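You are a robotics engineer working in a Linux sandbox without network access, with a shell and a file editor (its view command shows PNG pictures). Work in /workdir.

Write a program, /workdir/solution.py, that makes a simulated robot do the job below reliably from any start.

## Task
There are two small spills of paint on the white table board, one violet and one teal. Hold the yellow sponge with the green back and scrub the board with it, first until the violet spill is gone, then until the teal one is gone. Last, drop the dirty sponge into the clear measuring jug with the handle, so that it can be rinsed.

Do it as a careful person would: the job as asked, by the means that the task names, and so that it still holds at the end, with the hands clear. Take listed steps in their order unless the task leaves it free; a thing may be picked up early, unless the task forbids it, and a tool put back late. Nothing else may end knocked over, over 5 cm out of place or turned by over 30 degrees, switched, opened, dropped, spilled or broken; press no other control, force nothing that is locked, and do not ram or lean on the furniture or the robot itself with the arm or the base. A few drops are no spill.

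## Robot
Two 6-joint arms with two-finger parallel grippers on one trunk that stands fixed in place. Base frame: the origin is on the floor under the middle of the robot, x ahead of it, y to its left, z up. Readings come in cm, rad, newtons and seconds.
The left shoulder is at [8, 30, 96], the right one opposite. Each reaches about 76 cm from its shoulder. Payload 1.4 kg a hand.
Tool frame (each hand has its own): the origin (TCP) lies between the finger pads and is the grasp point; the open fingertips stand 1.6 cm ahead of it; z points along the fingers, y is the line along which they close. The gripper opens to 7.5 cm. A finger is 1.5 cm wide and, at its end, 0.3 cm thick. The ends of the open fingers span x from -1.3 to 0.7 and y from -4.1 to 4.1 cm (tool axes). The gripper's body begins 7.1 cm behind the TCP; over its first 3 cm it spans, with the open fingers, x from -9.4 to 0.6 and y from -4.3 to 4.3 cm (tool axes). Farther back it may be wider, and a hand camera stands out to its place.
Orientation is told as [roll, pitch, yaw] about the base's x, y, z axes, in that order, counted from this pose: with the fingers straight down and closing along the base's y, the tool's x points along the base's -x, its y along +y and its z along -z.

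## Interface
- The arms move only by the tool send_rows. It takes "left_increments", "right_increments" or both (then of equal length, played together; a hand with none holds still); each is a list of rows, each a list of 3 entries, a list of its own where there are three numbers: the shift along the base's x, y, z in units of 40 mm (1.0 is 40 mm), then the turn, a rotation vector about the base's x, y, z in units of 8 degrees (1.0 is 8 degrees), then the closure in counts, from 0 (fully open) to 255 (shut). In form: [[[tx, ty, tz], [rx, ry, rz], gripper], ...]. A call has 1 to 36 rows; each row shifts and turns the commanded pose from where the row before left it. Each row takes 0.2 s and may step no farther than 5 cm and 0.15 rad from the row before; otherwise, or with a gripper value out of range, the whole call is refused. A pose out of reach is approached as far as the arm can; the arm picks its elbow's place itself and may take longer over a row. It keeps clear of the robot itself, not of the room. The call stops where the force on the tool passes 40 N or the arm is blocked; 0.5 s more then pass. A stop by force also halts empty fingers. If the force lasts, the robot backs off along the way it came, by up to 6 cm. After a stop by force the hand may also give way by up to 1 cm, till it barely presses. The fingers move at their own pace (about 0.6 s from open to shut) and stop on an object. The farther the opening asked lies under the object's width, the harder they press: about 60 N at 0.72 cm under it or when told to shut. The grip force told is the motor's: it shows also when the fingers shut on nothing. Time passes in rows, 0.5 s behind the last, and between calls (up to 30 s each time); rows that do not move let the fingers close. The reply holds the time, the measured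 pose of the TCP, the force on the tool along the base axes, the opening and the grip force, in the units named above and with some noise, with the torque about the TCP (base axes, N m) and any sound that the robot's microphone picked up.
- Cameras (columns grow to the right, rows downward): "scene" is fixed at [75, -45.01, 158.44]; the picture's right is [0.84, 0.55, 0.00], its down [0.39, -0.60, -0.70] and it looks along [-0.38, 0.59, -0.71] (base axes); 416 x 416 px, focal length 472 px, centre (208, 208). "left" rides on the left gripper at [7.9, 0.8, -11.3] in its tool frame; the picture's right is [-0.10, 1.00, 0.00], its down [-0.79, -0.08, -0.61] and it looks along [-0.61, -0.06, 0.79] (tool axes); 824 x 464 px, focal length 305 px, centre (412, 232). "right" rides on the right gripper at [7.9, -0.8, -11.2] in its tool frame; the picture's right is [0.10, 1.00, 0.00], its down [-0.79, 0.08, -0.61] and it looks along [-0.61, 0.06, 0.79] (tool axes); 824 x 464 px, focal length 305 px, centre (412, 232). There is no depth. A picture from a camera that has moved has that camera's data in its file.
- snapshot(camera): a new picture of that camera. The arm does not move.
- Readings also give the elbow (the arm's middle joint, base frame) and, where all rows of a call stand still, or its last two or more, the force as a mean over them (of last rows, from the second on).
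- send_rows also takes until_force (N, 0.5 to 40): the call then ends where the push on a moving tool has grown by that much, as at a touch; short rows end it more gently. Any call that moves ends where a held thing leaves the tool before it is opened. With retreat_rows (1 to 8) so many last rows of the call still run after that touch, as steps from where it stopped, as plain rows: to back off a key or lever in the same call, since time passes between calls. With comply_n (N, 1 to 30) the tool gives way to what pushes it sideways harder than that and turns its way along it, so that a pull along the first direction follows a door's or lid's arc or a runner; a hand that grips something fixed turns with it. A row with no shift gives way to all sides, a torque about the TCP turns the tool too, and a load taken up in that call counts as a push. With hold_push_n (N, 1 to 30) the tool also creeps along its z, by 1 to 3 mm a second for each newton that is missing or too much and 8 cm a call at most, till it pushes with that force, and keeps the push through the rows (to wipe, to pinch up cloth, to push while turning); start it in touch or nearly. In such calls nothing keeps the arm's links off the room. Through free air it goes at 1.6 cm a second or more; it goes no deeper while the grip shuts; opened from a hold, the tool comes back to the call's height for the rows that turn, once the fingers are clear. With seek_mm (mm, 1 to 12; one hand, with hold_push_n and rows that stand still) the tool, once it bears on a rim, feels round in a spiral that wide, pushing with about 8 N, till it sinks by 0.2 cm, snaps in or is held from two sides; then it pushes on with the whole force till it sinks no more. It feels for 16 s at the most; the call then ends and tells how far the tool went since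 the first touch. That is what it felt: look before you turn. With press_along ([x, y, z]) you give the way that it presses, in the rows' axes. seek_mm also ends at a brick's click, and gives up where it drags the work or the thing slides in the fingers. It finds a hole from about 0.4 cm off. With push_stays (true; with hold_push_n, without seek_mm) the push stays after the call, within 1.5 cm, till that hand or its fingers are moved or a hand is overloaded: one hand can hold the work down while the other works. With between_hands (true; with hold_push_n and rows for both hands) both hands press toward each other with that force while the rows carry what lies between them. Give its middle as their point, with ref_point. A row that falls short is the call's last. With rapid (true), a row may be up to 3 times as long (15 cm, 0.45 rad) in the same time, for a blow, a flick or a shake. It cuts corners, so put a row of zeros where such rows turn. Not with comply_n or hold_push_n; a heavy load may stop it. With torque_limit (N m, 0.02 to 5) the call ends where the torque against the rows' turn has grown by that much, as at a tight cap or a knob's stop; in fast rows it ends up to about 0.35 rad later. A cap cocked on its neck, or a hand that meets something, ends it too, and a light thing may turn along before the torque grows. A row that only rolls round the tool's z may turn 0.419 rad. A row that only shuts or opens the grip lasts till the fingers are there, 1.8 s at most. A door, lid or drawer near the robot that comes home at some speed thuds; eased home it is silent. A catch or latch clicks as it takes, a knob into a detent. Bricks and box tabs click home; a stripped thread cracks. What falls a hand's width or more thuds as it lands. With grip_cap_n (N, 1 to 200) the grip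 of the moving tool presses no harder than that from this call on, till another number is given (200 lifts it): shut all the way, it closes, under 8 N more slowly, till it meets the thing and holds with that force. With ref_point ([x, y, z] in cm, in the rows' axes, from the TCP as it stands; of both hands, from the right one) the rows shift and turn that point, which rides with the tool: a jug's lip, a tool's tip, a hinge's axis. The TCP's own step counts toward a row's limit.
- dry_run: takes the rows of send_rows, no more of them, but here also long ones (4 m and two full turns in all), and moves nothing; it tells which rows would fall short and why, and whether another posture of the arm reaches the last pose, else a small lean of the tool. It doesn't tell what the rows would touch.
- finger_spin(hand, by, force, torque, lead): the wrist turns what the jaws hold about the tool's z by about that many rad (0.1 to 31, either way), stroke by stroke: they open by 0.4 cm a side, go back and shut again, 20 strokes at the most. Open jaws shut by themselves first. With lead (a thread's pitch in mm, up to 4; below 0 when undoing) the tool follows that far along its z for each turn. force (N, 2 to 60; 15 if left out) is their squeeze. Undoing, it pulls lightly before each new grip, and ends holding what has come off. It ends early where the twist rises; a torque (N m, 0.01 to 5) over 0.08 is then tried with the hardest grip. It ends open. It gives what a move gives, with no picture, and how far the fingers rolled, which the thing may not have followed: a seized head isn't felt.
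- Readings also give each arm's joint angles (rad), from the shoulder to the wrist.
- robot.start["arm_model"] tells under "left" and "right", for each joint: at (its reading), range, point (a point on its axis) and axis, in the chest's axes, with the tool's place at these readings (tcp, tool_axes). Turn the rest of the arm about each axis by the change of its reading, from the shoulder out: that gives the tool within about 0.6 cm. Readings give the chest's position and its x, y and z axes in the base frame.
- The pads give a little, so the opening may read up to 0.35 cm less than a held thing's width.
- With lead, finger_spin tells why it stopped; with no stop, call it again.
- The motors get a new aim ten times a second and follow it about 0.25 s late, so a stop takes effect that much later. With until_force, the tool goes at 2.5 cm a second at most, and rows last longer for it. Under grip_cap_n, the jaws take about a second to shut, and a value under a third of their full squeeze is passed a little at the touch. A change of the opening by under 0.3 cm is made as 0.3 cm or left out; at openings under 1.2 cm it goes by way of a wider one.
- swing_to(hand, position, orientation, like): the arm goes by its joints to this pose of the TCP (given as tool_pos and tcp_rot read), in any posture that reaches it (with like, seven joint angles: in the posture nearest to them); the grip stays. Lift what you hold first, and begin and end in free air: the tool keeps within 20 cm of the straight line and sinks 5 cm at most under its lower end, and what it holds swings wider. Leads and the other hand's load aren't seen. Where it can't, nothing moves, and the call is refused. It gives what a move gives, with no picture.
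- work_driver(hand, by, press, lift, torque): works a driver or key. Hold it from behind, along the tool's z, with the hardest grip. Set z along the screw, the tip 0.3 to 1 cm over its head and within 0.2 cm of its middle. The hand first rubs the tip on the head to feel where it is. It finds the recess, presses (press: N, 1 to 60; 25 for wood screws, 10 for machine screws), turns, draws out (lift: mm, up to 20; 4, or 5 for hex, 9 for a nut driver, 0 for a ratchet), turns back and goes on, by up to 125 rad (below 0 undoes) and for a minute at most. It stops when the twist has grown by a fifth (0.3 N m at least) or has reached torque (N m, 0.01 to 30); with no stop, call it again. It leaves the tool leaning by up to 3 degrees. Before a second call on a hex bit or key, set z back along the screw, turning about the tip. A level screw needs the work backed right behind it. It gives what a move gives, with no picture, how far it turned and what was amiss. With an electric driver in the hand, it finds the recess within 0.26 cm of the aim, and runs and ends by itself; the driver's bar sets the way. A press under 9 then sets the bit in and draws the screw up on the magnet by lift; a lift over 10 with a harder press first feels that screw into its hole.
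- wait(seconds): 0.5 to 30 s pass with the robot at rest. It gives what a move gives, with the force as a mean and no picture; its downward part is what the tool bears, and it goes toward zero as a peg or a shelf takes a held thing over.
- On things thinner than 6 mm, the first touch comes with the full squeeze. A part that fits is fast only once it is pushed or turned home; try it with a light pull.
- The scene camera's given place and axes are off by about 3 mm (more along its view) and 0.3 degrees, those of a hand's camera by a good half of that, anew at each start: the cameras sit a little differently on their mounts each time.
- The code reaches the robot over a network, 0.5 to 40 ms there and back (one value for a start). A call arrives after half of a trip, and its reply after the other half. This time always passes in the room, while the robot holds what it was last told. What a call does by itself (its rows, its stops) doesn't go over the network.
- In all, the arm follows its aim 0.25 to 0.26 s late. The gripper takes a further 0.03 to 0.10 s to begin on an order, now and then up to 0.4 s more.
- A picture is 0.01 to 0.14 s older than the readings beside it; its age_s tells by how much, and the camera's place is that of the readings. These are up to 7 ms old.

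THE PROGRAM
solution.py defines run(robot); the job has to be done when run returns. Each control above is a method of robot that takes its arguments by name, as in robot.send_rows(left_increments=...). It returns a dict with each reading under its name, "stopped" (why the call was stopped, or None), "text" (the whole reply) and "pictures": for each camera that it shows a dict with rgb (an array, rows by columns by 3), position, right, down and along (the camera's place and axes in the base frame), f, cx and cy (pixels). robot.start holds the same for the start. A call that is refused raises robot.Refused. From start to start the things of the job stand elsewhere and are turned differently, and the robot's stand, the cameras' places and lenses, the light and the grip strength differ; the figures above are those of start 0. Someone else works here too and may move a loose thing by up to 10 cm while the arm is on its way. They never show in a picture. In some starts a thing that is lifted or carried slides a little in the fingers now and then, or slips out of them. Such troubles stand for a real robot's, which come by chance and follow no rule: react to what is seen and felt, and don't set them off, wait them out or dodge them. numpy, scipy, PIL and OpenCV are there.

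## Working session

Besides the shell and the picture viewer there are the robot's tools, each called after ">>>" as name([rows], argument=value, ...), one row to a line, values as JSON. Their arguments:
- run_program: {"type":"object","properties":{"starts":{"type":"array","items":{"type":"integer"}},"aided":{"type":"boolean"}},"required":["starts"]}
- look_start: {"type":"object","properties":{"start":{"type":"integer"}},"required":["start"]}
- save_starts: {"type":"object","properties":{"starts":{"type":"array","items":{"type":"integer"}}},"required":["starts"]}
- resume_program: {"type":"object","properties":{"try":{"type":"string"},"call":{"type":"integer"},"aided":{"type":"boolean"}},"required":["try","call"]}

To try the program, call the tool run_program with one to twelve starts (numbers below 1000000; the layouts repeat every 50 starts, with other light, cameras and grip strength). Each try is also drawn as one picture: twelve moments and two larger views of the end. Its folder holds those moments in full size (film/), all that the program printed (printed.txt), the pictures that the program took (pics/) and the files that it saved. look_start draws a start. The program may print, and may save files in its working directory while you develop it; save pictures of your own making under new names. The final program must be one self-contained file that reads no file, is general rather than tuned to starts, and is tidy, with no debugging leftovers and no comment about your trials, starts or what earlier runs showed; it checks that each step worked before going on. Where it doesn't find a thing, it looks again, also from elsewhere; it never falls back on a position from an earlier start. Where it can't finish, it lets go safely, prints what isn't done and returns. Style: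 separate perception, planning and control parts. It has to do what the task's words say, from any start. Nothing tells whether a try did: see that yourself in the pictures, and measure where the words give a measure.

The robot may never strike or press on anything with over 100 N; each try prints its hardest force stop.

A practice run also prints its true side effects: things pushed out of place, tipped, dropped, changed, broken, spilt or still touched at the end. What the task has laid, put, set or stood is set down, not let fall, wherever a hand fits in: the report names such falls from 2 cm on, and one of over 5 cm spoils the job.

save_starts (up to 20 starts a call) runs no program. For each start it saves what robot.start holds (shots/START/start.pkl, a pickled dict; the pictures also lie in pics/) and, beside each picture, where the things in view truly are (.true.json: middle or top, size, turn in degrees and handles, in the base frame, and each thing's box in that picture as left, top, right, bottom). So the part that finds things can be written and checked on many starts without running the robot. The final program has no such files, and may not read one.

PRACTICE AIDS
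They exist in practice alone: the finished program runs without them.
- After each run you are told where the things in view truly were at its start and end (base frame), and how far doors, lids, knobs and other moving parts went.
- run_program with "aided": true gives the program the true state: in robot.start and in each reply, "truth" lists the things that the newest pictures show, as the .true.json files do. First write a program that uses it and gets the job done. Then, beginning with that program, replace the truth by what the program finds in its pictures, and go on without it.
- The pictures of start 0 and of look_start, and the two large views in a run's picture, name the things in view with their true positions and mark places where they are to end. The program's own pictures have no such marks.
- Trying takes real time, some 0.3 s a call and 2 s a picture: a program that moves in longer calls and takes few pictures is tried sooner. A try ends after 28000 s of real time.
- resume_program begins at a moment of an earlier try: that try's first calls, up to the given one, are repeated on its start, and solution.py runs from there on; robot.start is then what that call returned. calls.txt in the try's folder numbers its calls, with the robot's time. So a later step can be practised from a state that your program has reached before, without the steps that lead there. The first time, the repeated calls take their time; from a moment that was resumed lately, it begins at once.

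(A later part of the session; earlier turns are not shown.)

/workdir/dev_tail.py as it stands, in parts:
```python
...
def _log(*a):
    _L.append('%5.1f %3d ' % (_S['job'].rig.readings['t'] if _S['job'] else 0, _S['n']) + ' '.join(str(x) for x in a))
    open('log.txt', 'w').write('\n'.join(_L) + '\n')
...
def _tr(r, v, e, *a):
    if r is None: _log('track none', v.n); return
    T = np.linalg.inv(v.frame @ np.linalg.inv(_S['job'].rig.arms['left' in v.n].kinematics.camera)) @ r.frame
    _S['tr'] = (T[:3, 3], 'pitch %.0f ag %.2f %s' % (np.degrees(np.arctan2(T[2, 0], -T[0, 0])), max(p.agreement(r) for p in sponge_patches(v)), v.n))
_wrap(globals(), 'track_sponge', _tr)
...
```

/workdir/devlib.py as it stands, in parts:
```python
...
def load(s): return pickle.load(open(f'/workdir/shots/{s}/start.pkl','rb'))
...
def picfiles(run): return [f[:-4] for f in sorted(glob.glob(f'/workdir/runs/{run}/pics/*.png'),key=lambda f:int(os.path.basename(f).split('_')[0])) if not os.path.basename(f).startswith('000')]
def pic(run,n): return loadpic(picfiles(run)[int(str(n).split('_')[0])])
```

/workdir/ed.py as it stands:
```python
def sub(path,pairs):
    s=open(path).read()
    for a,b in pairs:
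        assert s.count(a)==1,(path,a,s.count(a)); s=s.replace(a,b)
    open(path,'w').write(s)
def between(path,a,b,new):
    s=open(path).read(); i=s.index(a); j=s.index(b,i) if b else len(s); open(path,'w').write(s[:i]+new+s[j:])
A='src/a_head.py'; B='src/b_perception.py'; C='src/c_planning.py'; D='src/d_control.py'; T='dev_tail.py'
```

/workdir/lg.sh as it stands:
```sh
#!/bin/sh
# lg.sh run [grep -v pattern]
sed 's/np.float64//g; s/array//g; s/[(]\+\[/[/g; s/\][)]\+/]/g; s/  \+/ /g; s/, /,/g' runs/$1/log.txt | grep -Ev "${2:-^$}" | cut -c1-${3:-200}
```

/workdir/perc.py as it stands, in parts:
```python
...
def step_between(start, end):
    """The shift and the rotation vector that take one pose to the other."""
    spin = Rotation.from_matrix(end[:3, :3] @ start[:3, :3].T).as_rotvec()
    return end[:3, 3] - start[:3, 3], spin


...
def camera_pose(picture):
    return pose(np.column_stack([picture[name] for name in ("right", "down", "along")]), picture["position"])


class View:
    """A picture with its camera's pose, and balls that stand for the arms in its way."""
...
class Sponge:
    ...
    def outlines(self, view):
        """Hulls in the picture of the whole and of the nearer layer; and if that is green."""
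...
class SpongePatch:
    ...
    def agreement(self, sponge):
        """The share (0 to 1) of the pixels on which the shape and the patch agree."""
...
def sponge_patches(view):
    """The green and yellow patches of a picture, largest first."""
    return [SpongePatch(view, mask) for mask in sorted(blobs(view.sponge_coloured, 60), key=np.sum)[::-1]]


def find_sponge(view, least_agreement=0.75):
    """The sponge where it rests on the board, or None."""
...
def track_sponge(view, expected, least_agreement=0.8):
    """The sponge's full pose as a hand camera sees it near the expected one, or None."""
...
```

>>> run_program(starts=[100,105,106,107,152,159,164,168], aided=true)

```text
start 100: the program ran to its end; ended at 155 s after 117 calls; force stops 0; side effects: none; picture: runs/013_start100/film.png
truly, at the start (base frame, cm): sponge middle [45.1, -10.6, 77.6]; measuring jug middle [54.5, 22.4, 83.2], turned 75.0 degrees; paper towel middle [72.3, 44.7, 76.0], its own corners [[52.6, 43.1, 76.1], [73.9, 25.0, 76.0], [92.0, 46.2, 76.0], [70.8, 64.3, 76.1]], 100% lying open; spirit level middle [73.9, -5.3, 78.6], turned -45.0 degrees; cream grip mat middle [33.8, 72.0, 76.2], turned -35.0 degrees; paint tray middle [30.0, 72.5, 81.1], turned to 0.0 degrees (shut 0.0, open 360.0); dial middle [82.0, 21.2, 80.8], turned to 0.0 degrees (shut 0.0, open 355.0); wet bloom painting middle [35.0, 74.1, 83.6], turned -70.0 degrees; timer middle [82.0, 21.2, 77.7], turned -45.0 degrees
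truly, at the end (base frame, cm): sponge middle [53.1, 21.5, 81.1]; measuring jug middle [54.5, 22.4, 83.2], turned 75.0 degrees; paint tray middle [30.0, 72.5, 81.1], turned to 0.0 degrees (shut 0.0, open 360.0); wet bloom painting middle [35.0, 74.1, 83.6], turned -70.0 degrees; cream grip mat middle [33.8, 72.0, 76.2], turned -35.0 degrees
truly, parts that move: paint tray turns from 0 (shut) to 360 (open) degrees: 0 at the start, 0 to 0 on the way, 0 at the end; dial turns from 0 (shut) to 355 (open) degrees: 0 at the start, 0 to 0 on the way, 0 at the end; gas knob of the torch turns from 0 (shut) to 90 (open) degrees: 0 at the start, 0 to 0 on the way, 0 at the end
Setback: the sponge is not properly in the hand
Both spills are gone and the sponge is in the jug.

start 105: the program ran to its end; ended at 106 s after 85 calls; force stops 0; side effects: none; picture: runs/013_start105/film.png
truly, at the start (base frame, cm): sponge middle [52.5, -8.6, 77.6]; measuring jug middle [49.7, 18.5, 83.2], turned 67.0 degrees; paper towel middle [72.3, 37.6, 76.0], its own corners [[52.6, 36.0, 76.1], [73.9, 17.9, 76.0], [92.0, 39.1, 76.0], [70.8, 57.2, 76.1]], 100% lying open; paint tray middle [30.0, 65.5, 81.1], turned to 0.0 degrees (shut 0.0, open 360.0); cream grip mat middle [33.8, 65.0, 76.2], turned -35.0 degrees; wet bloom painting middle [35.0, 67.0, 83.6], turned -70.0 degrees; spirit level middle [73.9, -12.4, 78.6], turned -45.0 degrees
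truly, at the end (base frame, cm): sponge middle [49.6, 16.9, 81.1]; measuring jug middle [49.7, 18.5, 83.2], turned 67.0 degrees; wet bloom painting middle [35.0, 67.0, 83.6], turned -70.0 degrees; paint tray middle [30.0, 65.5, 81.1], turned to 0.0 degrees (shut 0.0, open 360.0); cream grip mat middle [33.8, 65.0, 76.2], turned -35.0 degrees
truly, parts that move: paint tray turns from 0 (shut) to 360 (open) degrees: 0 at the start, 0 to 0 on the way, 0 at the end; dial turns from 0 (shut) to 355 (open) degrees: 0 at the start, 0 to 0 on the way, 0 at the end; gas knob of the torch turns from 0 (shut) to 90 (open) degrees: 0 at the start, 0 to 0 on the way, 0 at the end; igniter of the torch slides from 0 (shut) to 4 (open) mm: -0 at the start, -0 to -0 on the way, -0 at the end
Setback: the sponge is not properly in the hand
Both spills are gone and the sponge is in the jug.

start 106: the program ran to its end; ended at 110 s after 94 calls; force stops 0; side effects: none; picture: runs/013_start106/film.png
truly, at the start (base frame, cm): sponge middle [49.4, -11.5, 77.6]; measuring jug middle [53.3, 13.1, 83.2], turned 38.0 degrees; paper towel middle [68.8, 34.0, 76.0], its own corners [[49.1, 32.5, 76.1], [70.3, 14.4, 76.0], [88.4, 35.6, 76.0], [67.2, 53.7, 76.1]], 100% lying open; cream grip mat middle [30.3, 61.4, 76.2], turned -35.0 degrees; spirit level middle [70.4, -15.9, 78.6], turned -45.0 degrees; paint tray middle [26.5, 61.9, 81.1], turned to 0.0 degrees (shut 0.0, open 360.0); dial middle [78.5, 10.6, 80.8], turned to 0.0 degrees (shut 0.0, open 355.0); timer middle [78.5, 10.6, 77.7], turned -45.0 degrees
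truly, at the end (base frame, cm): sponge middle [52.2, 13.3, 81.1]; measuring jug middle [53.3, 13.1, 83.2], turned 38.0 degrees; wet bloom painting middle [31.5, 63.5, 83.6], turned -70.0 degrees; paint tray middle [26.5, 61.9, 81.1], turned to 0.0 degrees (shut 0.0, open 360.0); cream grip mat middle [30.3, 61.4, 76.2], turned -35.0 degrees
truly, parts that move: paint tray turns from 0 (shut) to 360 (open) degrees: 0 at the start, 0 to 0 on the way, 0 at the end; dial turns from 0 (shut) to 355 (open) degrees: 0 at the start, 0 to 0 on the way, 0 at the end; gas knob of the torch turns from 0 (shut) to 90 (open) degrees: 0 at the start, 0 to 0 on the way, 0 at the end; igniter of the torch slides from 0 (shut) to 4 (open) mm: -0 at the start, -0 to -0 on the way, -0 at the end
Setback: the sponge is not properly in the hand
Both spills are gone and the sponge is in the jug.

start 107: the program ran to its end; ended at 146 s after 114 calls; force stops 0; side effects: none; picture: runs/013_start107/film.png
truly, at the start (base frame, cm): sponge middle [49.7, -16.2, 77.6]; measuring jug middle [57.5, 14.7, 83.2], turned 38.0 degrees; paper towel middle [75.8, 41.1, 76.0], its own corners [[56.2, 39.6, 76.1], [77.4, 21.4, 76.0], [95.5, 42.7, 76.0], [74.3, 60.8, 76.1]], 100% lying open; paint tray middle [33.6, 69.0, 81.1], turned to 0.0 degrees (shut 0.0, open 360.0); cream grip mat middle [37.3, 68.5, 76.2], turned -35.0 degrees; spirit level middle [77.4, -8.8, 78.6], turned -45.0 degrees
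truly, at the end (base frame, cm): sponge middle [55.4, 13.2, 81.2]; measuring jug middle [57.5, 14.7, 83.2], turned 38.0 degrees; paint tray middle [33.6, 69.0, 81.1], turned to 0.0 degrees (shut 0.0, open 360.0); wet bloom painting middle [38.5, 70.6, 83.6], turned -70.0 degrees; turntable middle [33.4, 68.7, 77.9], turned -45.0 degrees; cream grip mat middle [37.3, 68.5, 76.2], turned -35.0 degrees
truly, parts that move: paint tray turns from 0 (shut) to 360 (open) degrees: 0 at the start, 0 to 0 on the way, 0 at the end; dial turns from 0 (shut) to 355 (open) degrees: 0 at the start, 0 to 0 on the way, 0 at the end; gas knob of the torch turns from 0 (shut) to 90 (open) degrees: 0 at the start, 0 to 0 on the way, 0 at the end; igniter of the torch slides from 0 (shut) to 4 (open) mm: -0 at the start, -0 to -0 on the way, -0 at the end
Setback: the sponge is not properly in the hand
Both spills are gone and the sponge is in the jug.

start 152: the program ran to its end; ended at 226 s after 168 calls; force stops 0; side effects: none; picture: runs/013_start152/film.png
truly, at the start (base frame, cm): sponge middle [41.6, -5.7, 77.6]; measuring jug middle [51.4, 15.7, 83.2], turned 127.0 degrees; paper towel middle [68.8, 41.1, 76.0], its own corners [[49.1, 39.6, 76.1], [70.3, 21.4, 76.0], [88.4, 42.7, 76.0], [67.2, 60.8, 76.1]], 100% lying open; spirit level middle [70.4, -8.8, 78.6], turned -45.0 degrees; dial middle [78.5, 17.7, 80.8], turned to 0.0 degrees (shut 0.0, open 355.0); timer middle [78.5, 17.7, 77.7], turned -45.0 degrees; cream grip mat middle [30.3, 68.5, 76.2], turned -35.0 degrees
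truly, at the end (base frame, cm): sponge middle [52.4, 14.1, 81.1]; measuring jug middle [51.4, 15.7, 83.2], turned 127.0 degrees; paint tray middle [26.5, 69.0, 81.1], turned to 0.0 degrees (shut 0.0, open 360.0); cream grip mat middle [30.3, 68.5, 76.2], turned -35.0 degrees
truly, parts that move: dial turns from 0 (shut) to 355 (open) degrees: 0 at the start, 0 to 0 on the way, 0 at the end; paint tray turns from 0 (shut) to 360 (open) degrees: 0 at the start, 0 to 0 on the way, 0 at the end; gas knob of the torch turns from 0 (shut) to 90 (open) degrees: 0 at the start, 0 to 0 on the way, 0 at the end; igniter of the torch slides from 0 (shut) to 4 (open) mm: -0 at the start, -0 to -0 on the way, -0 at the end; spray cleaner trigger turns from 0 (shut) to 20 (open) degrees: -0 at the start, -0 to -0 on the way, -0 at the end
Setback: the sponge is not properly in the hand
Setback: the sponge is not where it was
Setback: the sponge is not where it was
Setback: the sponge is not where it was
Setback: the sponge is not where it was
Setback: the sponge is not where it was
Setback: the sponge is not where it was
Both spills are gone and the sponge is in the jug.

start 159: the program ran to its end; ended at 169 s after 134 calls; force stops 0; side effects: none; picture: runs/013_start159/film.png
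truly, at the start (base frame, cm): sponge middle [47.2, -10.3, 77.6]; measuring jug middle [70.9, 15.6, 83.2], turned 136.0 degrees; paint tray middle [37.1, 65.5, 81.1], turned to 0.0 degrees (shut 0.0, open 360.0); cream grip mat middle [40.9, 65.0, 76.2], turned -35.0 degrees; paper towel middle [79.4, 37.6, 76.0], its own corners [[59.7, 36.0, 76.1], [80.9, 17.9, 76.0], [99.0, 39.1, 76.0], [77.8, 57.2, 76.1]], 100% lying open
truly, at the end (base frame, cm): sponge middle [72.8, 14.2, 81.1]; measuring jug middle [70.9, 15.6, 83.2], turned 136.0 degrees; paint tray middle [37.1, 65.5, 81.1], turned to 0.0 degrees (shut 0.0, open 360.0); wet bloom painting middle [42.1, 67.0, 83.6], turned -70.0 degrees; turntable middle [37.0, 65.1, 77.9], turned -45.0 degrees; cream grip mat middle [40.9, 65.0, 76.2], turned -35.0 degrees
truly, parts that move: paint tray turns from 0 (shut) to 360 (open) degrees: 0 at the start, 0 to 0 on the way, 0 at the end; dial turns from 0 (shut) to 355 (open) degrees: 0 at the start, 0 to 0 on the way, 0 at the end; spray cleaner trigger turns from 0 (shut) to 20 (open) degrees: -0 at the start, -0 to -0 on the way, -0 at the end; gas knob of the torch turns from 0 (shut) to 90 (open) degrees: 0 at the start, 0 to 0 on the way, 0 at the end
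Setback: the sponge is not where it was
Setback: this hold does not reach the jug
Both spills are gone and the sponge is in the jug.

start 164: the program ran to its end; ended at 111 s after 92 calls; force stops 0; side effects: none; picture: runs/013_start164/film.png
truly, at the start (base frame, cm): sponge middle [47.7, -3.7, 77.6]; measuring jug middle [60.9, 16.0, 83.2], turned 149.0 degrees; paper towel middle [68.8, 41.1, 76.0], its own corners [[49.1, 39.6, 76.1], [70.3, 21.4, 76.0], [88.4, 42.7, 76.0], [67.2, 60.8, 76.1]], 100% lying open; spirit level middle [70.4, -8.8, 78.6], turned -45.0 degrees; dial middle [78.5, 17.7, 80.8], turned to 0.0 degrees (shut 0.0, open 355.0); cream grip mat middle [30.3, 68.5, 76.2], turned -35.0 degrees; timer middle [78.5, 17.7, 77.7], turned -45.0 degrees
truly, at the end (base frame, cm): sponge middle [61.6, 15.2, 81.1]; measuring jug middle [60.9, 16.0, 83.2], turned 149.0 degrees; paint tray middle [26.5, 69.0, 81.1], turned to 0.0 degrees (shut 0.0, open 360.0); cream grip mat middle [30.3, 68.5, 76.2], turned -35.0 degrees
truly, parts that move: dial turns from 0 (shut) to 355 (open) degrees: 0 at the start, 0 to 0 on the way, 0 at the end; paint tray turns from 0 (shut) to 360 (open) degrees: 0 at the start, 0 to 0 on the way, 0 at the end; gas knob of the torch turns from 0 (shut) to 90 (open) degrees: 0 at the start, 0 to 0 on the way, 0 at the end; igniter of the torch slides from 0 (shut) to 4 (open) mm: -0 at the start, -0 to -0 on the way, -0 at the end; spray cleaner trigger turns from 0 (shut) to 20 (open) degrees: -0 at the start, -0 to -0 on the way, -0 at the end; blower switch slides from 0 (shut) to 14 (open) mm: 0 at the start, 0 to 0 on the way, 0 at the end
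Setback: the sponge is not properly in the hand
Both spills are gone and the sponge is in the jug.

start 168: the program ran to its end; ended at 150 s after 111 calls; force stops 0; side effects: none; picture: runs/013_start168/film.png
truly, at the start (base frame, cm): sponge middle [54.1, 0.9, 77.6]; measuring jug middle [58.8, 20.0, 83.2], turned 57.0 degrees; paper towel middle [75.8, 41.1, 76.0], its own corners [[56.2, 39.6, 76.1], [77.4, 21.4, 76.0], [95.5, 42.7, 76.0], [74.3, 60.8, 76.1]], 100% lying open; paint tray middle [33.6, 69.0, 81.1], turned to 0.0 degrees (shut 0.0, open 360.0); cream grip mat middle [37.3, 68.5, 76.2], turned -35.0 degrees; spirit level middle [77.4, -8.8, 78.6], turned -45.0 degrees
truly, at the end (base frame, cm): sponge middle [56.9, 18.9, 81.1]; measuring jug middle [58.8, 20.0, 83.2], turned 57.0 degrees; paint tray middle [33.6, 69.0, 81.1], turned to 0.0 degrees (shut 0.0, open 360.0); wet bloom painting middle [38.5, 70.6, 83.6], turned -70.0 degrees; turntable middle [33.4, 68.7, 77.9], turned -45.0 degrees; cream grip mat middle [37.3, 68.5, 76.2], turned -35.0 degrees
truly, parts that move: paint tray turns from 0 (shut) to 360 (open) degrees: 0 at the start, 0 to 0 on the way, 0 at the end; dial turns from 0 (shut) to 355 (open) degrees: 0 at the start, 0 to 0 on the way, 0 at the end; gas knob of the torch turns from 0 (shut) to 90 (open) degrees: 0 at the start, 0 to 0 on the way, 0 at the end; igniter of the torch slides from 0 (shut) to 4 (open) mm: -0 at the start, -0 to -0 on the way, -0 at the end
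Setback: the sponge is not properly in the hand
Both spills are gone and the sponge is in the jug.
```

```bash
cd /workdir && for s in 100 105 106 107 164 168; do echo == $s; ./lg.sh 013_start$s 'calib| jug |injug|release|closed' 140 | sed -n '/not properly/,$p' | grep -E "survey|choose|down|hold" | sed "s/{'vio.*//; s/est-true.*//" | head -6; done; for s in 152 159; do echo == $s; ./lg.sh 013_start$s 'calib| jug |injug|release' 150 | sed "s/{'vio.*//; s/est-true.*//" | grep -B3 -A1 "not where" | head -24; done
```

```text
== 100
 60.6 45 SETBACK in check_hold the sponge is not properly in the hand
 67.6 50 survey rinsing False sponge [53.17,9.82,77.6 ],[0.,0.,1.] true [53. 9.9 77.6] 
 67.6 50 choose left 5329.6 [53.17 9.82 78.4 ] [ 1. 24. 10.] shift None clutter 3.5
 67.6 50 choose right 1.4 [52.12 7.49 80.04] [70. 40. -0.] shift [-4.5 -7.79 0. ] clutter 2.2
 83.7 60 down [ 0.62 0.68 -0.04] F [1.0,-0.3,5.7] [70. 40. -0.]
 95.2 67 survey rinsing False sponge [52.45,4.74,79.07],[0.,1.,0.] true [52.3 4.8 79.3] 
== 105
 58.3 44 SETBACK in check_hold the sponge is not properly in the hand
 66.0 50 survey rinsing False sponge [50.28,4.09,77.6 ],[0.,0.,1.] true [51.4 4. 77.6] 
 66.0 50 choose right 4.1 [50.28 4.09 78.4 ] [-8. 18. 10.] shift None clutter 4.6
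 85.3 66 hold 3.3 9.1 held [0.41 0. 1.24] seen [0.41 0.21 1.58] pitch 17 ag 0.89 27_right 
 90.2 68 hold 3.3 8.7 held [0.41 0. 1.24] seen [0.5 0.17 1.82] pitch 20 ag 0.87 28_right 
 93.9 73 hold 3.3 8.8 held [0.41 0. 1.24] seen [0.5 0.18 1.83] pitch 20 ag 0.87 31_right 
== 106
 61.2 49 SETBACK in check_hold the sponge is not properly in the hand
 67.6 54 survey rinsing False sponge [ 46.37,-10.97,77.6 ],[ 0.,0.,-1.] true [ 45.9 -10.9 77.6] 
 67.6 54 choose right -0.3 [ 46.37 -10.97 78.4 ] [91. 18. 0.] shift None clutter 4.2
 90.5 76 hold 3.26 8.4 held [0.18 0. 1.48] seen [ 0.13 -0.18 1.93] pitch 14 ag 0.87 29_right 
 95.3 78 hold 3.26 7.9 held [0.18 0. 1.48] seen [0.21 0.44 2.14] pitch 14 ag 0.84 30_right 
 98.3 82 hold 3.26 8.2 held [0.18 0. 1.48] seen [0.16 0.39 2.25] pitch 14 ag 0.83 33_right 
== 107
 63.5 48 SETBACK in check_hold the sponge is not properly in the hand
 70.0 53 survey rinsing False sponge [55.91,3.68,77.6 ],[ 0.,0.,-1.] true [56. 3.1 77.6] 
 70.0 53 choose left 7271.0 [55.91 3.68 78.4 ] [-41. 36. -5.] shift None clutter 1.8
 70.0 53 choose right 0.9 [54.13 1.93 80.04] [34. 40. -0.] shift [-4.5 -7.79 0. ] clutter 4.3
 84.9 62 down [0.54 0.52 0.28] F [-2.2,-2.5,5.2] [34. 40. -0.]
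 96.9 70 survey rinsing False sponge [53.35,0.55,79.08],[0.,1.,0.] true [53.2 -0.2 79.3] 
== 164
 59.0 44 SETBACK in check_hold the sponge is not properly in the hand
 66.1 49 survey rinsing False sponge [50.27,10.69,79.08],[0.,1.,0.] true [49.8 10.2 79.3] 
 66.1 49 choose right 2.7 [50.27 10.69 80.35] [16. 30. -0.] shift None clutter 2.3
 89.8 69 hold 1.79 10.8 held [1.03 0. 0.82] seen [ 1.03 -0.01 1.37] pitch 44 ag 0.92 27_right 
 93.4 71 hold 1.79 11.3 held [0.86 0. 0.52] seen [0.86 0.31 1.07] pitch 31 ag 0.91 28_right 
 93.4 74 hold 1.79 11.3 held [0.86 0. 0.52] seen [0.86 0.31 1.1 ] pitch 31 ag 0.90 31_right 
== 168
 54.9 40 SETBACK in check_hold the sponge is not properly in the hand
 61.7 45 survey rinsing False sponge [55.95,5.58,77.6 ],[ 0.,0.,-1.] true [55.1 6. 77.6] 
 81.1 57 survey rinsing False sponge [55.94,5.58,77.6 ],[ 0.,0.,-1.] true [55.1 6. 77.6] 
 81.1 57 choose left 2027.7 [55.94 5.58 78.4 ] [-62. 18. 10.] shift None clutter 1.1
 81.1 57 choose right 0.5 [53.96 3.96 80.04] [35. 40. 0.] shift [-6.36 -6.36 0. ] clutter 3.7
 96.3 66 down [0.81 0.85 0.29] F [0.9,-0.6,5.5] [35. 40. 0.]
== 152
 82.2 63 down [ 0.79 0.58 -0.04] F [-1.9,-1.6,6.2] [37. 40. -0.]
 93.1 70 survey rinsing False sponge [50.32,-1.09,79.08],[0.,1.,0.] true [50.4 -1.3 79.3] 
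 93.1 70 choose right 2.1 [50.32 -1.09 80.35] [-40. 24. 5.] shift None clutter 2.0
100.1 72 SETBACK in close_in the sponge is not where it was
104.3 76 survey rinsing False sponge [50.32,-1.09,79.08],[0.,1.,0.] true [50.4 -1.3 79.3] 
104.3 76 choose right 2.0 [50.32 -1.09 80.35] [-40. 24. 5.] shift None clutter 2.0
118.4 86 track none 32_right
118.4 86 SETBACK in close_in the sponge is not where it was
122.6 90 survey rinsing False sponge [50.34,-1.1 ,79.08],[0.,1.,0.] true [50.4 -1.3 79.3] 
122.6 90 choose right 2.0 [50.34 -1.1 80.35] [-40. 24. 5.] shift None clutter 2.0
129.8 92 SETBACK in close_in the sponge is not where it was
134.0 96 survey rinsing False sponge [50.34,-1.1 ,79.08],[0.,1.,0.] true [50.4 -1.3 79.3] 
134.0 96 choose right 2.0 [50.34 -1.1 80.35] [-40. 24. 5.] shift None clutter 2.0
141.2 98 SETBACK in close_in the sponge is not where it was
145.5 102 survey rinsing False sponge [50.34,-1.1 ,79.08],[0.,1.,0.] true [50.4 -1.3 79.3] 
145.5 102 choose right 2.0 [50.34 -1.1 80.35] [-40. 24. 5.] shift None clutter 2.0
152.5 104 SETBACK in close_in the sponge is not where it was
157.2 108 survey rinsing False sponge [50.34,-1.1 ,79.08],[0.,1.,0.] true [50.4 -1.3 79.3] 
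157.2 108 choose right 2.0 [50.34 -1.1 80.35] [-40. 24. 5.] shift None clutter 2.0
176.7 125 track none 51_right
176.7 125 SETBACK in close_in the sponge is not where it was
181.1 129 survey rinsing False sponge [50.33,-1.1 ,79.08],[0.,1.,0.] true [50.4 -1.3 79.3] 
== 159
 10.1 7 survey rinsing False sponge [47.24,-9.74,77.6 ],[0.,0.,1.] true [ 47.2 -10.3 77.6] 
 35.1 25 survey rinsing False sponge [47.22,-9.75,77.6 ],[0.,0.,1.] true [ 47.2 -10.3 77.6] 
 35.1 25 choose right 56.9 [47.22 -9.75 78.4 ] [-39. 36. 0.] shift None clutter 15.1
 54.4 43 SETBACK in close_in the sponge is not where it was
 61.5 49 survey rinsing False sponge [47.32,-9.84,77.6 ],[0.,0.,1.] true [ 47.3 -10.3 77.6] 
```

```bash
cd /workdir && python3 - <<'E'
from ed import *
sub(T,[("    _S['tr'] = (T[:3, 3]","    _D.setdefault('track', []).append((v.n, e.frame, e.lie, r.frame))\n    _S['tr'] = (T[:3, 3]"),
("    if r is None: _log('track none', v.n); return","    if r is None: _log('track none', v.n); _D.setdefault('track', []).append((v.n, e.frame, e.lie, None)); return")])
E
cat > t_tr.py <<'E'
# t_tr.py run k0 k1 kscene : replay of tracking in hand views k0..k1
import perc as P, sys
from devlib import *
run=sys.argv[1]; k0,k1,ks=map(int,sys.argv[2:5]); V={}
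for n,f,b in pickle.load(open(f'runs/{run}/dev.pkl','rb'))['views']: V[int(n.split('_')[0])]=(n,f,b)
mk=lambda i:P.View(pic(run,V[i][0]),*V[i][1:])
s0=s=P.find_sponge(mk(ks)); ims=[]
for i in range(k0,k1+1):
    v=mk(i); r=P.track_sponge(v,s,0.0); im=v.rgb[:,:,::-1].copy()
    for q,c in((s0,(255,0,0)),(r,(0,0,255))):
        if q:
            for h in q.outlines(v)[0]: cv2.polylines(im,[h.astype(np.int32)],True,c,1)
    if r:
        sh,sp=P.step_between(s0.frame,r.frame); print(V[i][0],sh.round(1),np.degrees(sp).round(),round(max(p.agreement(r) for p in P.sponge_patches(v)),2)); s=r
    else: print(V[i][0],None)
    ims.append(cv2.resize(im[:,150:680],None,fx=.7,fy=.7,interpolation=cv2.INTER_AREA))
ims=ims[-4:]
while len(ims)<4: ims.append(ims[0]*0)
cv2.imwrite(sys.argv[5],np.hstack(ims))
E
python3 - <<'E'
import pickle
for r in ('013_start152','013_start159'):
    print(r,' '.join(dict.fromkeys(n for n,f,b in pickle.load(open(f'/workdir/runs/{r}/dev.pkl','rb'))['views'])).replace('right','R').replace('left','L').replace('scene','S').replace('_','')[:260])
E
```

```text
013_start152 0S 1R 2L 3R 4R 5R 6R 7R 8R 9R 10S 11R 12L 13R 14R 15R 16R 17R 18R 19R 20S 21R 22L 23S 24R 25L 26R 27S 28R 29L 30R 31R 32R 33S 34R 35L 36R 37S 38R 39L 40R 41S 42R 43L 44R 45S 46R 47L 48R 49R 50R 51R 52S 53R 54L 55R 56R 57R 58R 59R 60R 61R 62S 63L 64R 65S 66L 67
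013_start159 0S 1R 2L 3R 4R 5R 6R 7R 8R 9R 10S 11R 12L 13R 14R 15R 16R 17R 18S 19R 20L 21R 22R 23R 24R 25R 26R 27S 28R 29L 30L 31L 32L 33L 34L 35L 36S 37R 38L 39L 40L 41L 42L 43L 44L 45L 46S 47R 48L 49S 50R 51S 52R 53S 54R 55L
```

```bash
cd /workdir && python3 t_tr.py 013_start152 26 26 23 tmp/a.png; python3 t_tr.py 013_start152 30 32 27 tmp/b.png;  python3 t_tr.py 013_start152 55 61 52 tmp/c.png; python3 t_tr.py 013_start159 13 17 10 tmp/d.png; python3 -c "
import cv2,numpy as np
cv2.imwrite('tmp/m.png',np.vstack([cv2.imread('tmp/%s.png'%c) for c in 'bcd']))"
```

```text
26_right [-2.3 -1.8 -2.2] [-4.  2.  2.] 0.9
30_right [-1.6 -1.3 -1.4] [-2.  2.  3.] 0.9
31_right [0.6 0.2 0.3] [ 4. -4.  7.] 0.84
32_right [0.6 0.4 0.6] [ 7. -5.  8.] 0.8
55_right [0.6 0.2 0.6] [ 3. -1.  4.] 0.88
56_right [0.5 0.2 0.4] [ 3. -2.  4.] 0.88
57_right [0.5 0.2 0.4] [ 4. -3.  5.] 0.87
58_right [0.5 0.5 0.2] [ 4. -5.  7.] 0.84
59_right [1.  0.6 0. ] [ 2. -5. 12.] 0.82
60_right [0.9 0.7 5.8] [ 1. -5. 17.] 0.83
61_right None
13_right [-0.1  0.1  0.2] [1. 2. 0.] 0.97
14_right [-0.1  0.1  0.2] [1. 2. 1.] 0.98
15_right [-0.1  0.2  0. ] [3. 3. 1.] 0.96
16_right [0.  0.1 0.2] [2. 2. 1.] 0.97
17_right [-0.2  0.3 -0.1] [18.  2.  5.] 0.89
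```

View /workdir/tmp/m.png

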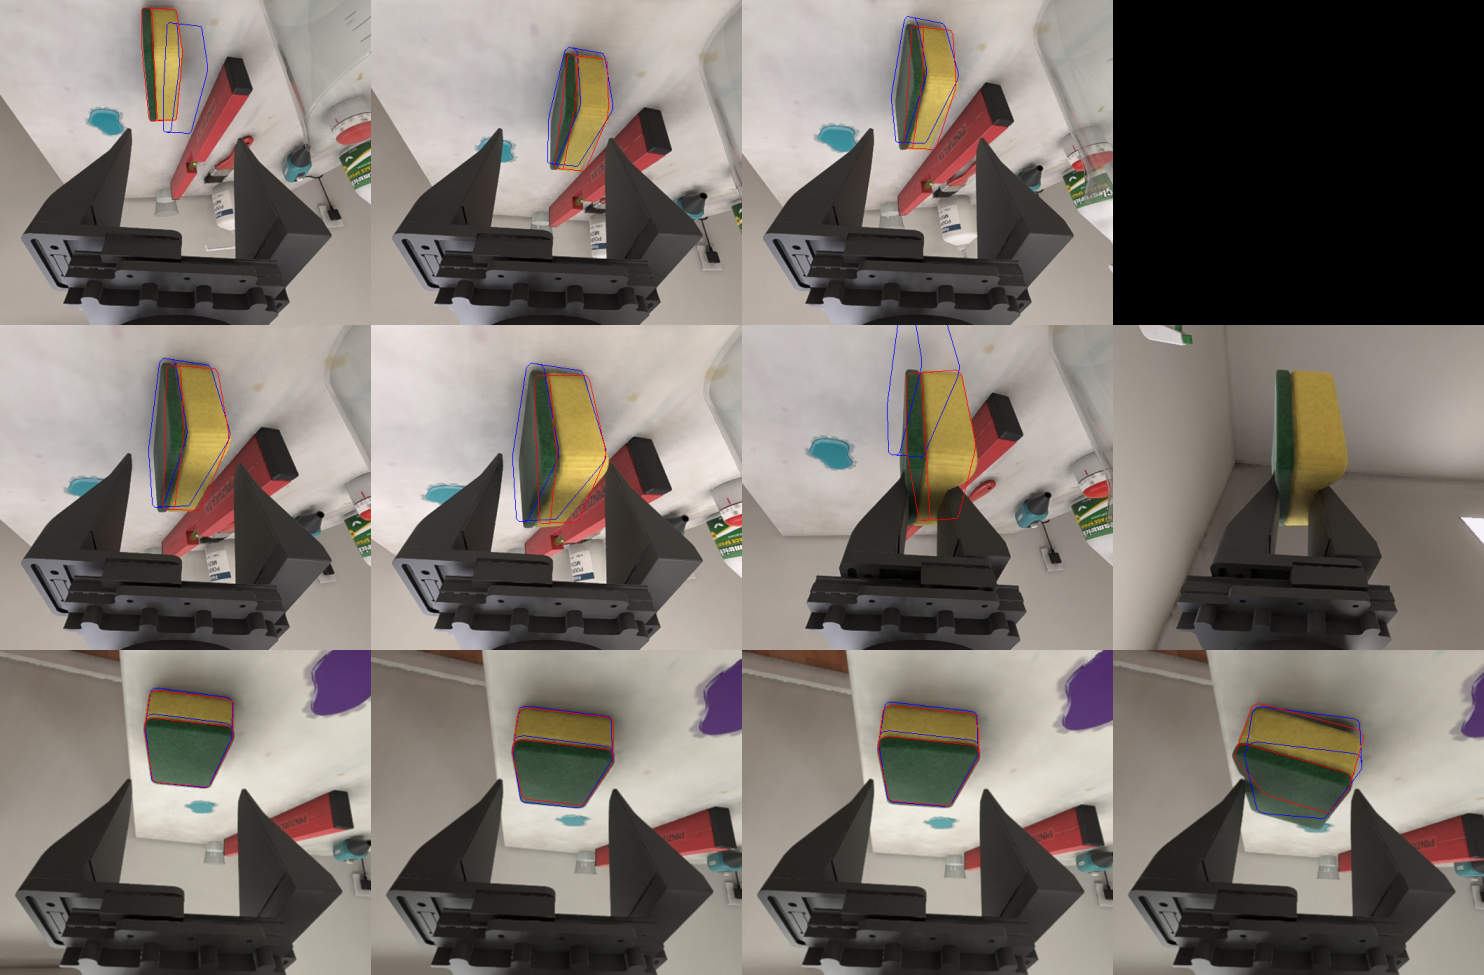

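```bash
cd /workdir && cat > t_stale.py <<'E'
import perc as P, sys
from devlib import *
for run in sys.argv[1:]:
    V={}
    for n,f,b in pickle.load(open(f'runs/{run}/dev.pkl','rb'))['views']: V[n]=f
    F=picfiles(run); out=[]
    for n,f in V.items():
        if 'right' not in n: continue
        p=json.load(open(F[int(n.split('_')[0])]+'.json'))
        d=np.linalg.inv(P.camera_pose(p))@f
        out.append('%s %s %s'%(n[:-6],d[:3,3].round(1),np.degrees(P.Rotation.from_matrix(d[:3,:3]).as_rotvec()).round().astype(int)))
    print(run); print('; '.join(out[9:36]).replace('  ',' '))
print({k:v for k,v in p.items() if k in('age_s','t')}, list(p))
E
python3 t_stale.py 013_start152; sed -n 68,74p runs/013_start152/calls.txt; grep -n "snapshot" -B2 -A6 exp_base.py | head -40
```

```text
013_start152
13 [ 0.9 -0.2 0.5] [-6 0 -5]; 14 [ 0.9 -0.2 0.5] [-6 0 -5]; 15 [ 0.9 -0.3 0.6] [-6 0 -5]; 16 [ 0.9 -0.2 0.6] [-6 0 -5]; 17 [ 0.9 -0.2 0.6] [-6 0 -5]; 18 [ 0.9 -0.3 0.6] [-6 0 -5]; 19 [1.3 1.7 0.5] [-6 2 -3]; 21 [-1.2 -0. -1.6] [-3 1 -8]; 24 [-1.1 0. -1.6] [-3 1 -8]; 26 [-0.5 -0.9 -1.8] [-2 5 3]; 28 [-1.1 -0. -1.6] [-3 1 -8]; 30 [-0.5 -0.8 -1.7] [-2 5 3]; 31 [-0.3 -0.9 -1.7] [-2 5 3]; 32 [-0.1 -0.6 -1.7] [-3 5 3]; 34 [-1. -0. -1.6] [-3 1 -8]; 36 [-0.5 -0.8 -1.8] [-2 5 3]; 38 [-1.1 0. -1.6] [-3 1 -8]; 40 [-0.4 -0.9 -1.7] [-2 5 3]; 42 [-1.  0. -1.7] [-3 1 -8]; 44 [-0.5 -0.8 -1.7] [-2 5 3]; 46 [-1.  0. -1.6] [-3 1 -8]; 48 [-0.4 -0.9 -1.8] [-2 5 3]; 49 [-0.1 -0.7 -1.8] [-2 4 3]; 50 [-0.2 -0.8 -1.6] [-3 5 2]; 51 [-0.1 -0.8 -1.6] [-3 5 2]; 53 [-1.1 -0. -1.6] [-3 1 -8]; 55 [-0.4 -0.9 -1.7] [-2 5 3]
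{'age_s': 0.053} ['position', 'right', 'down', 'along', 'f', 'cx', 'cy', 'age_s']
68 93.1 s snapshot
69 93.1 s snapshot
70 93.1 s snapshot
71 100.1 s send_rows
72 100.1 s snapshot
73 104.3 s send_rows
74 104.3 s snapshot
```

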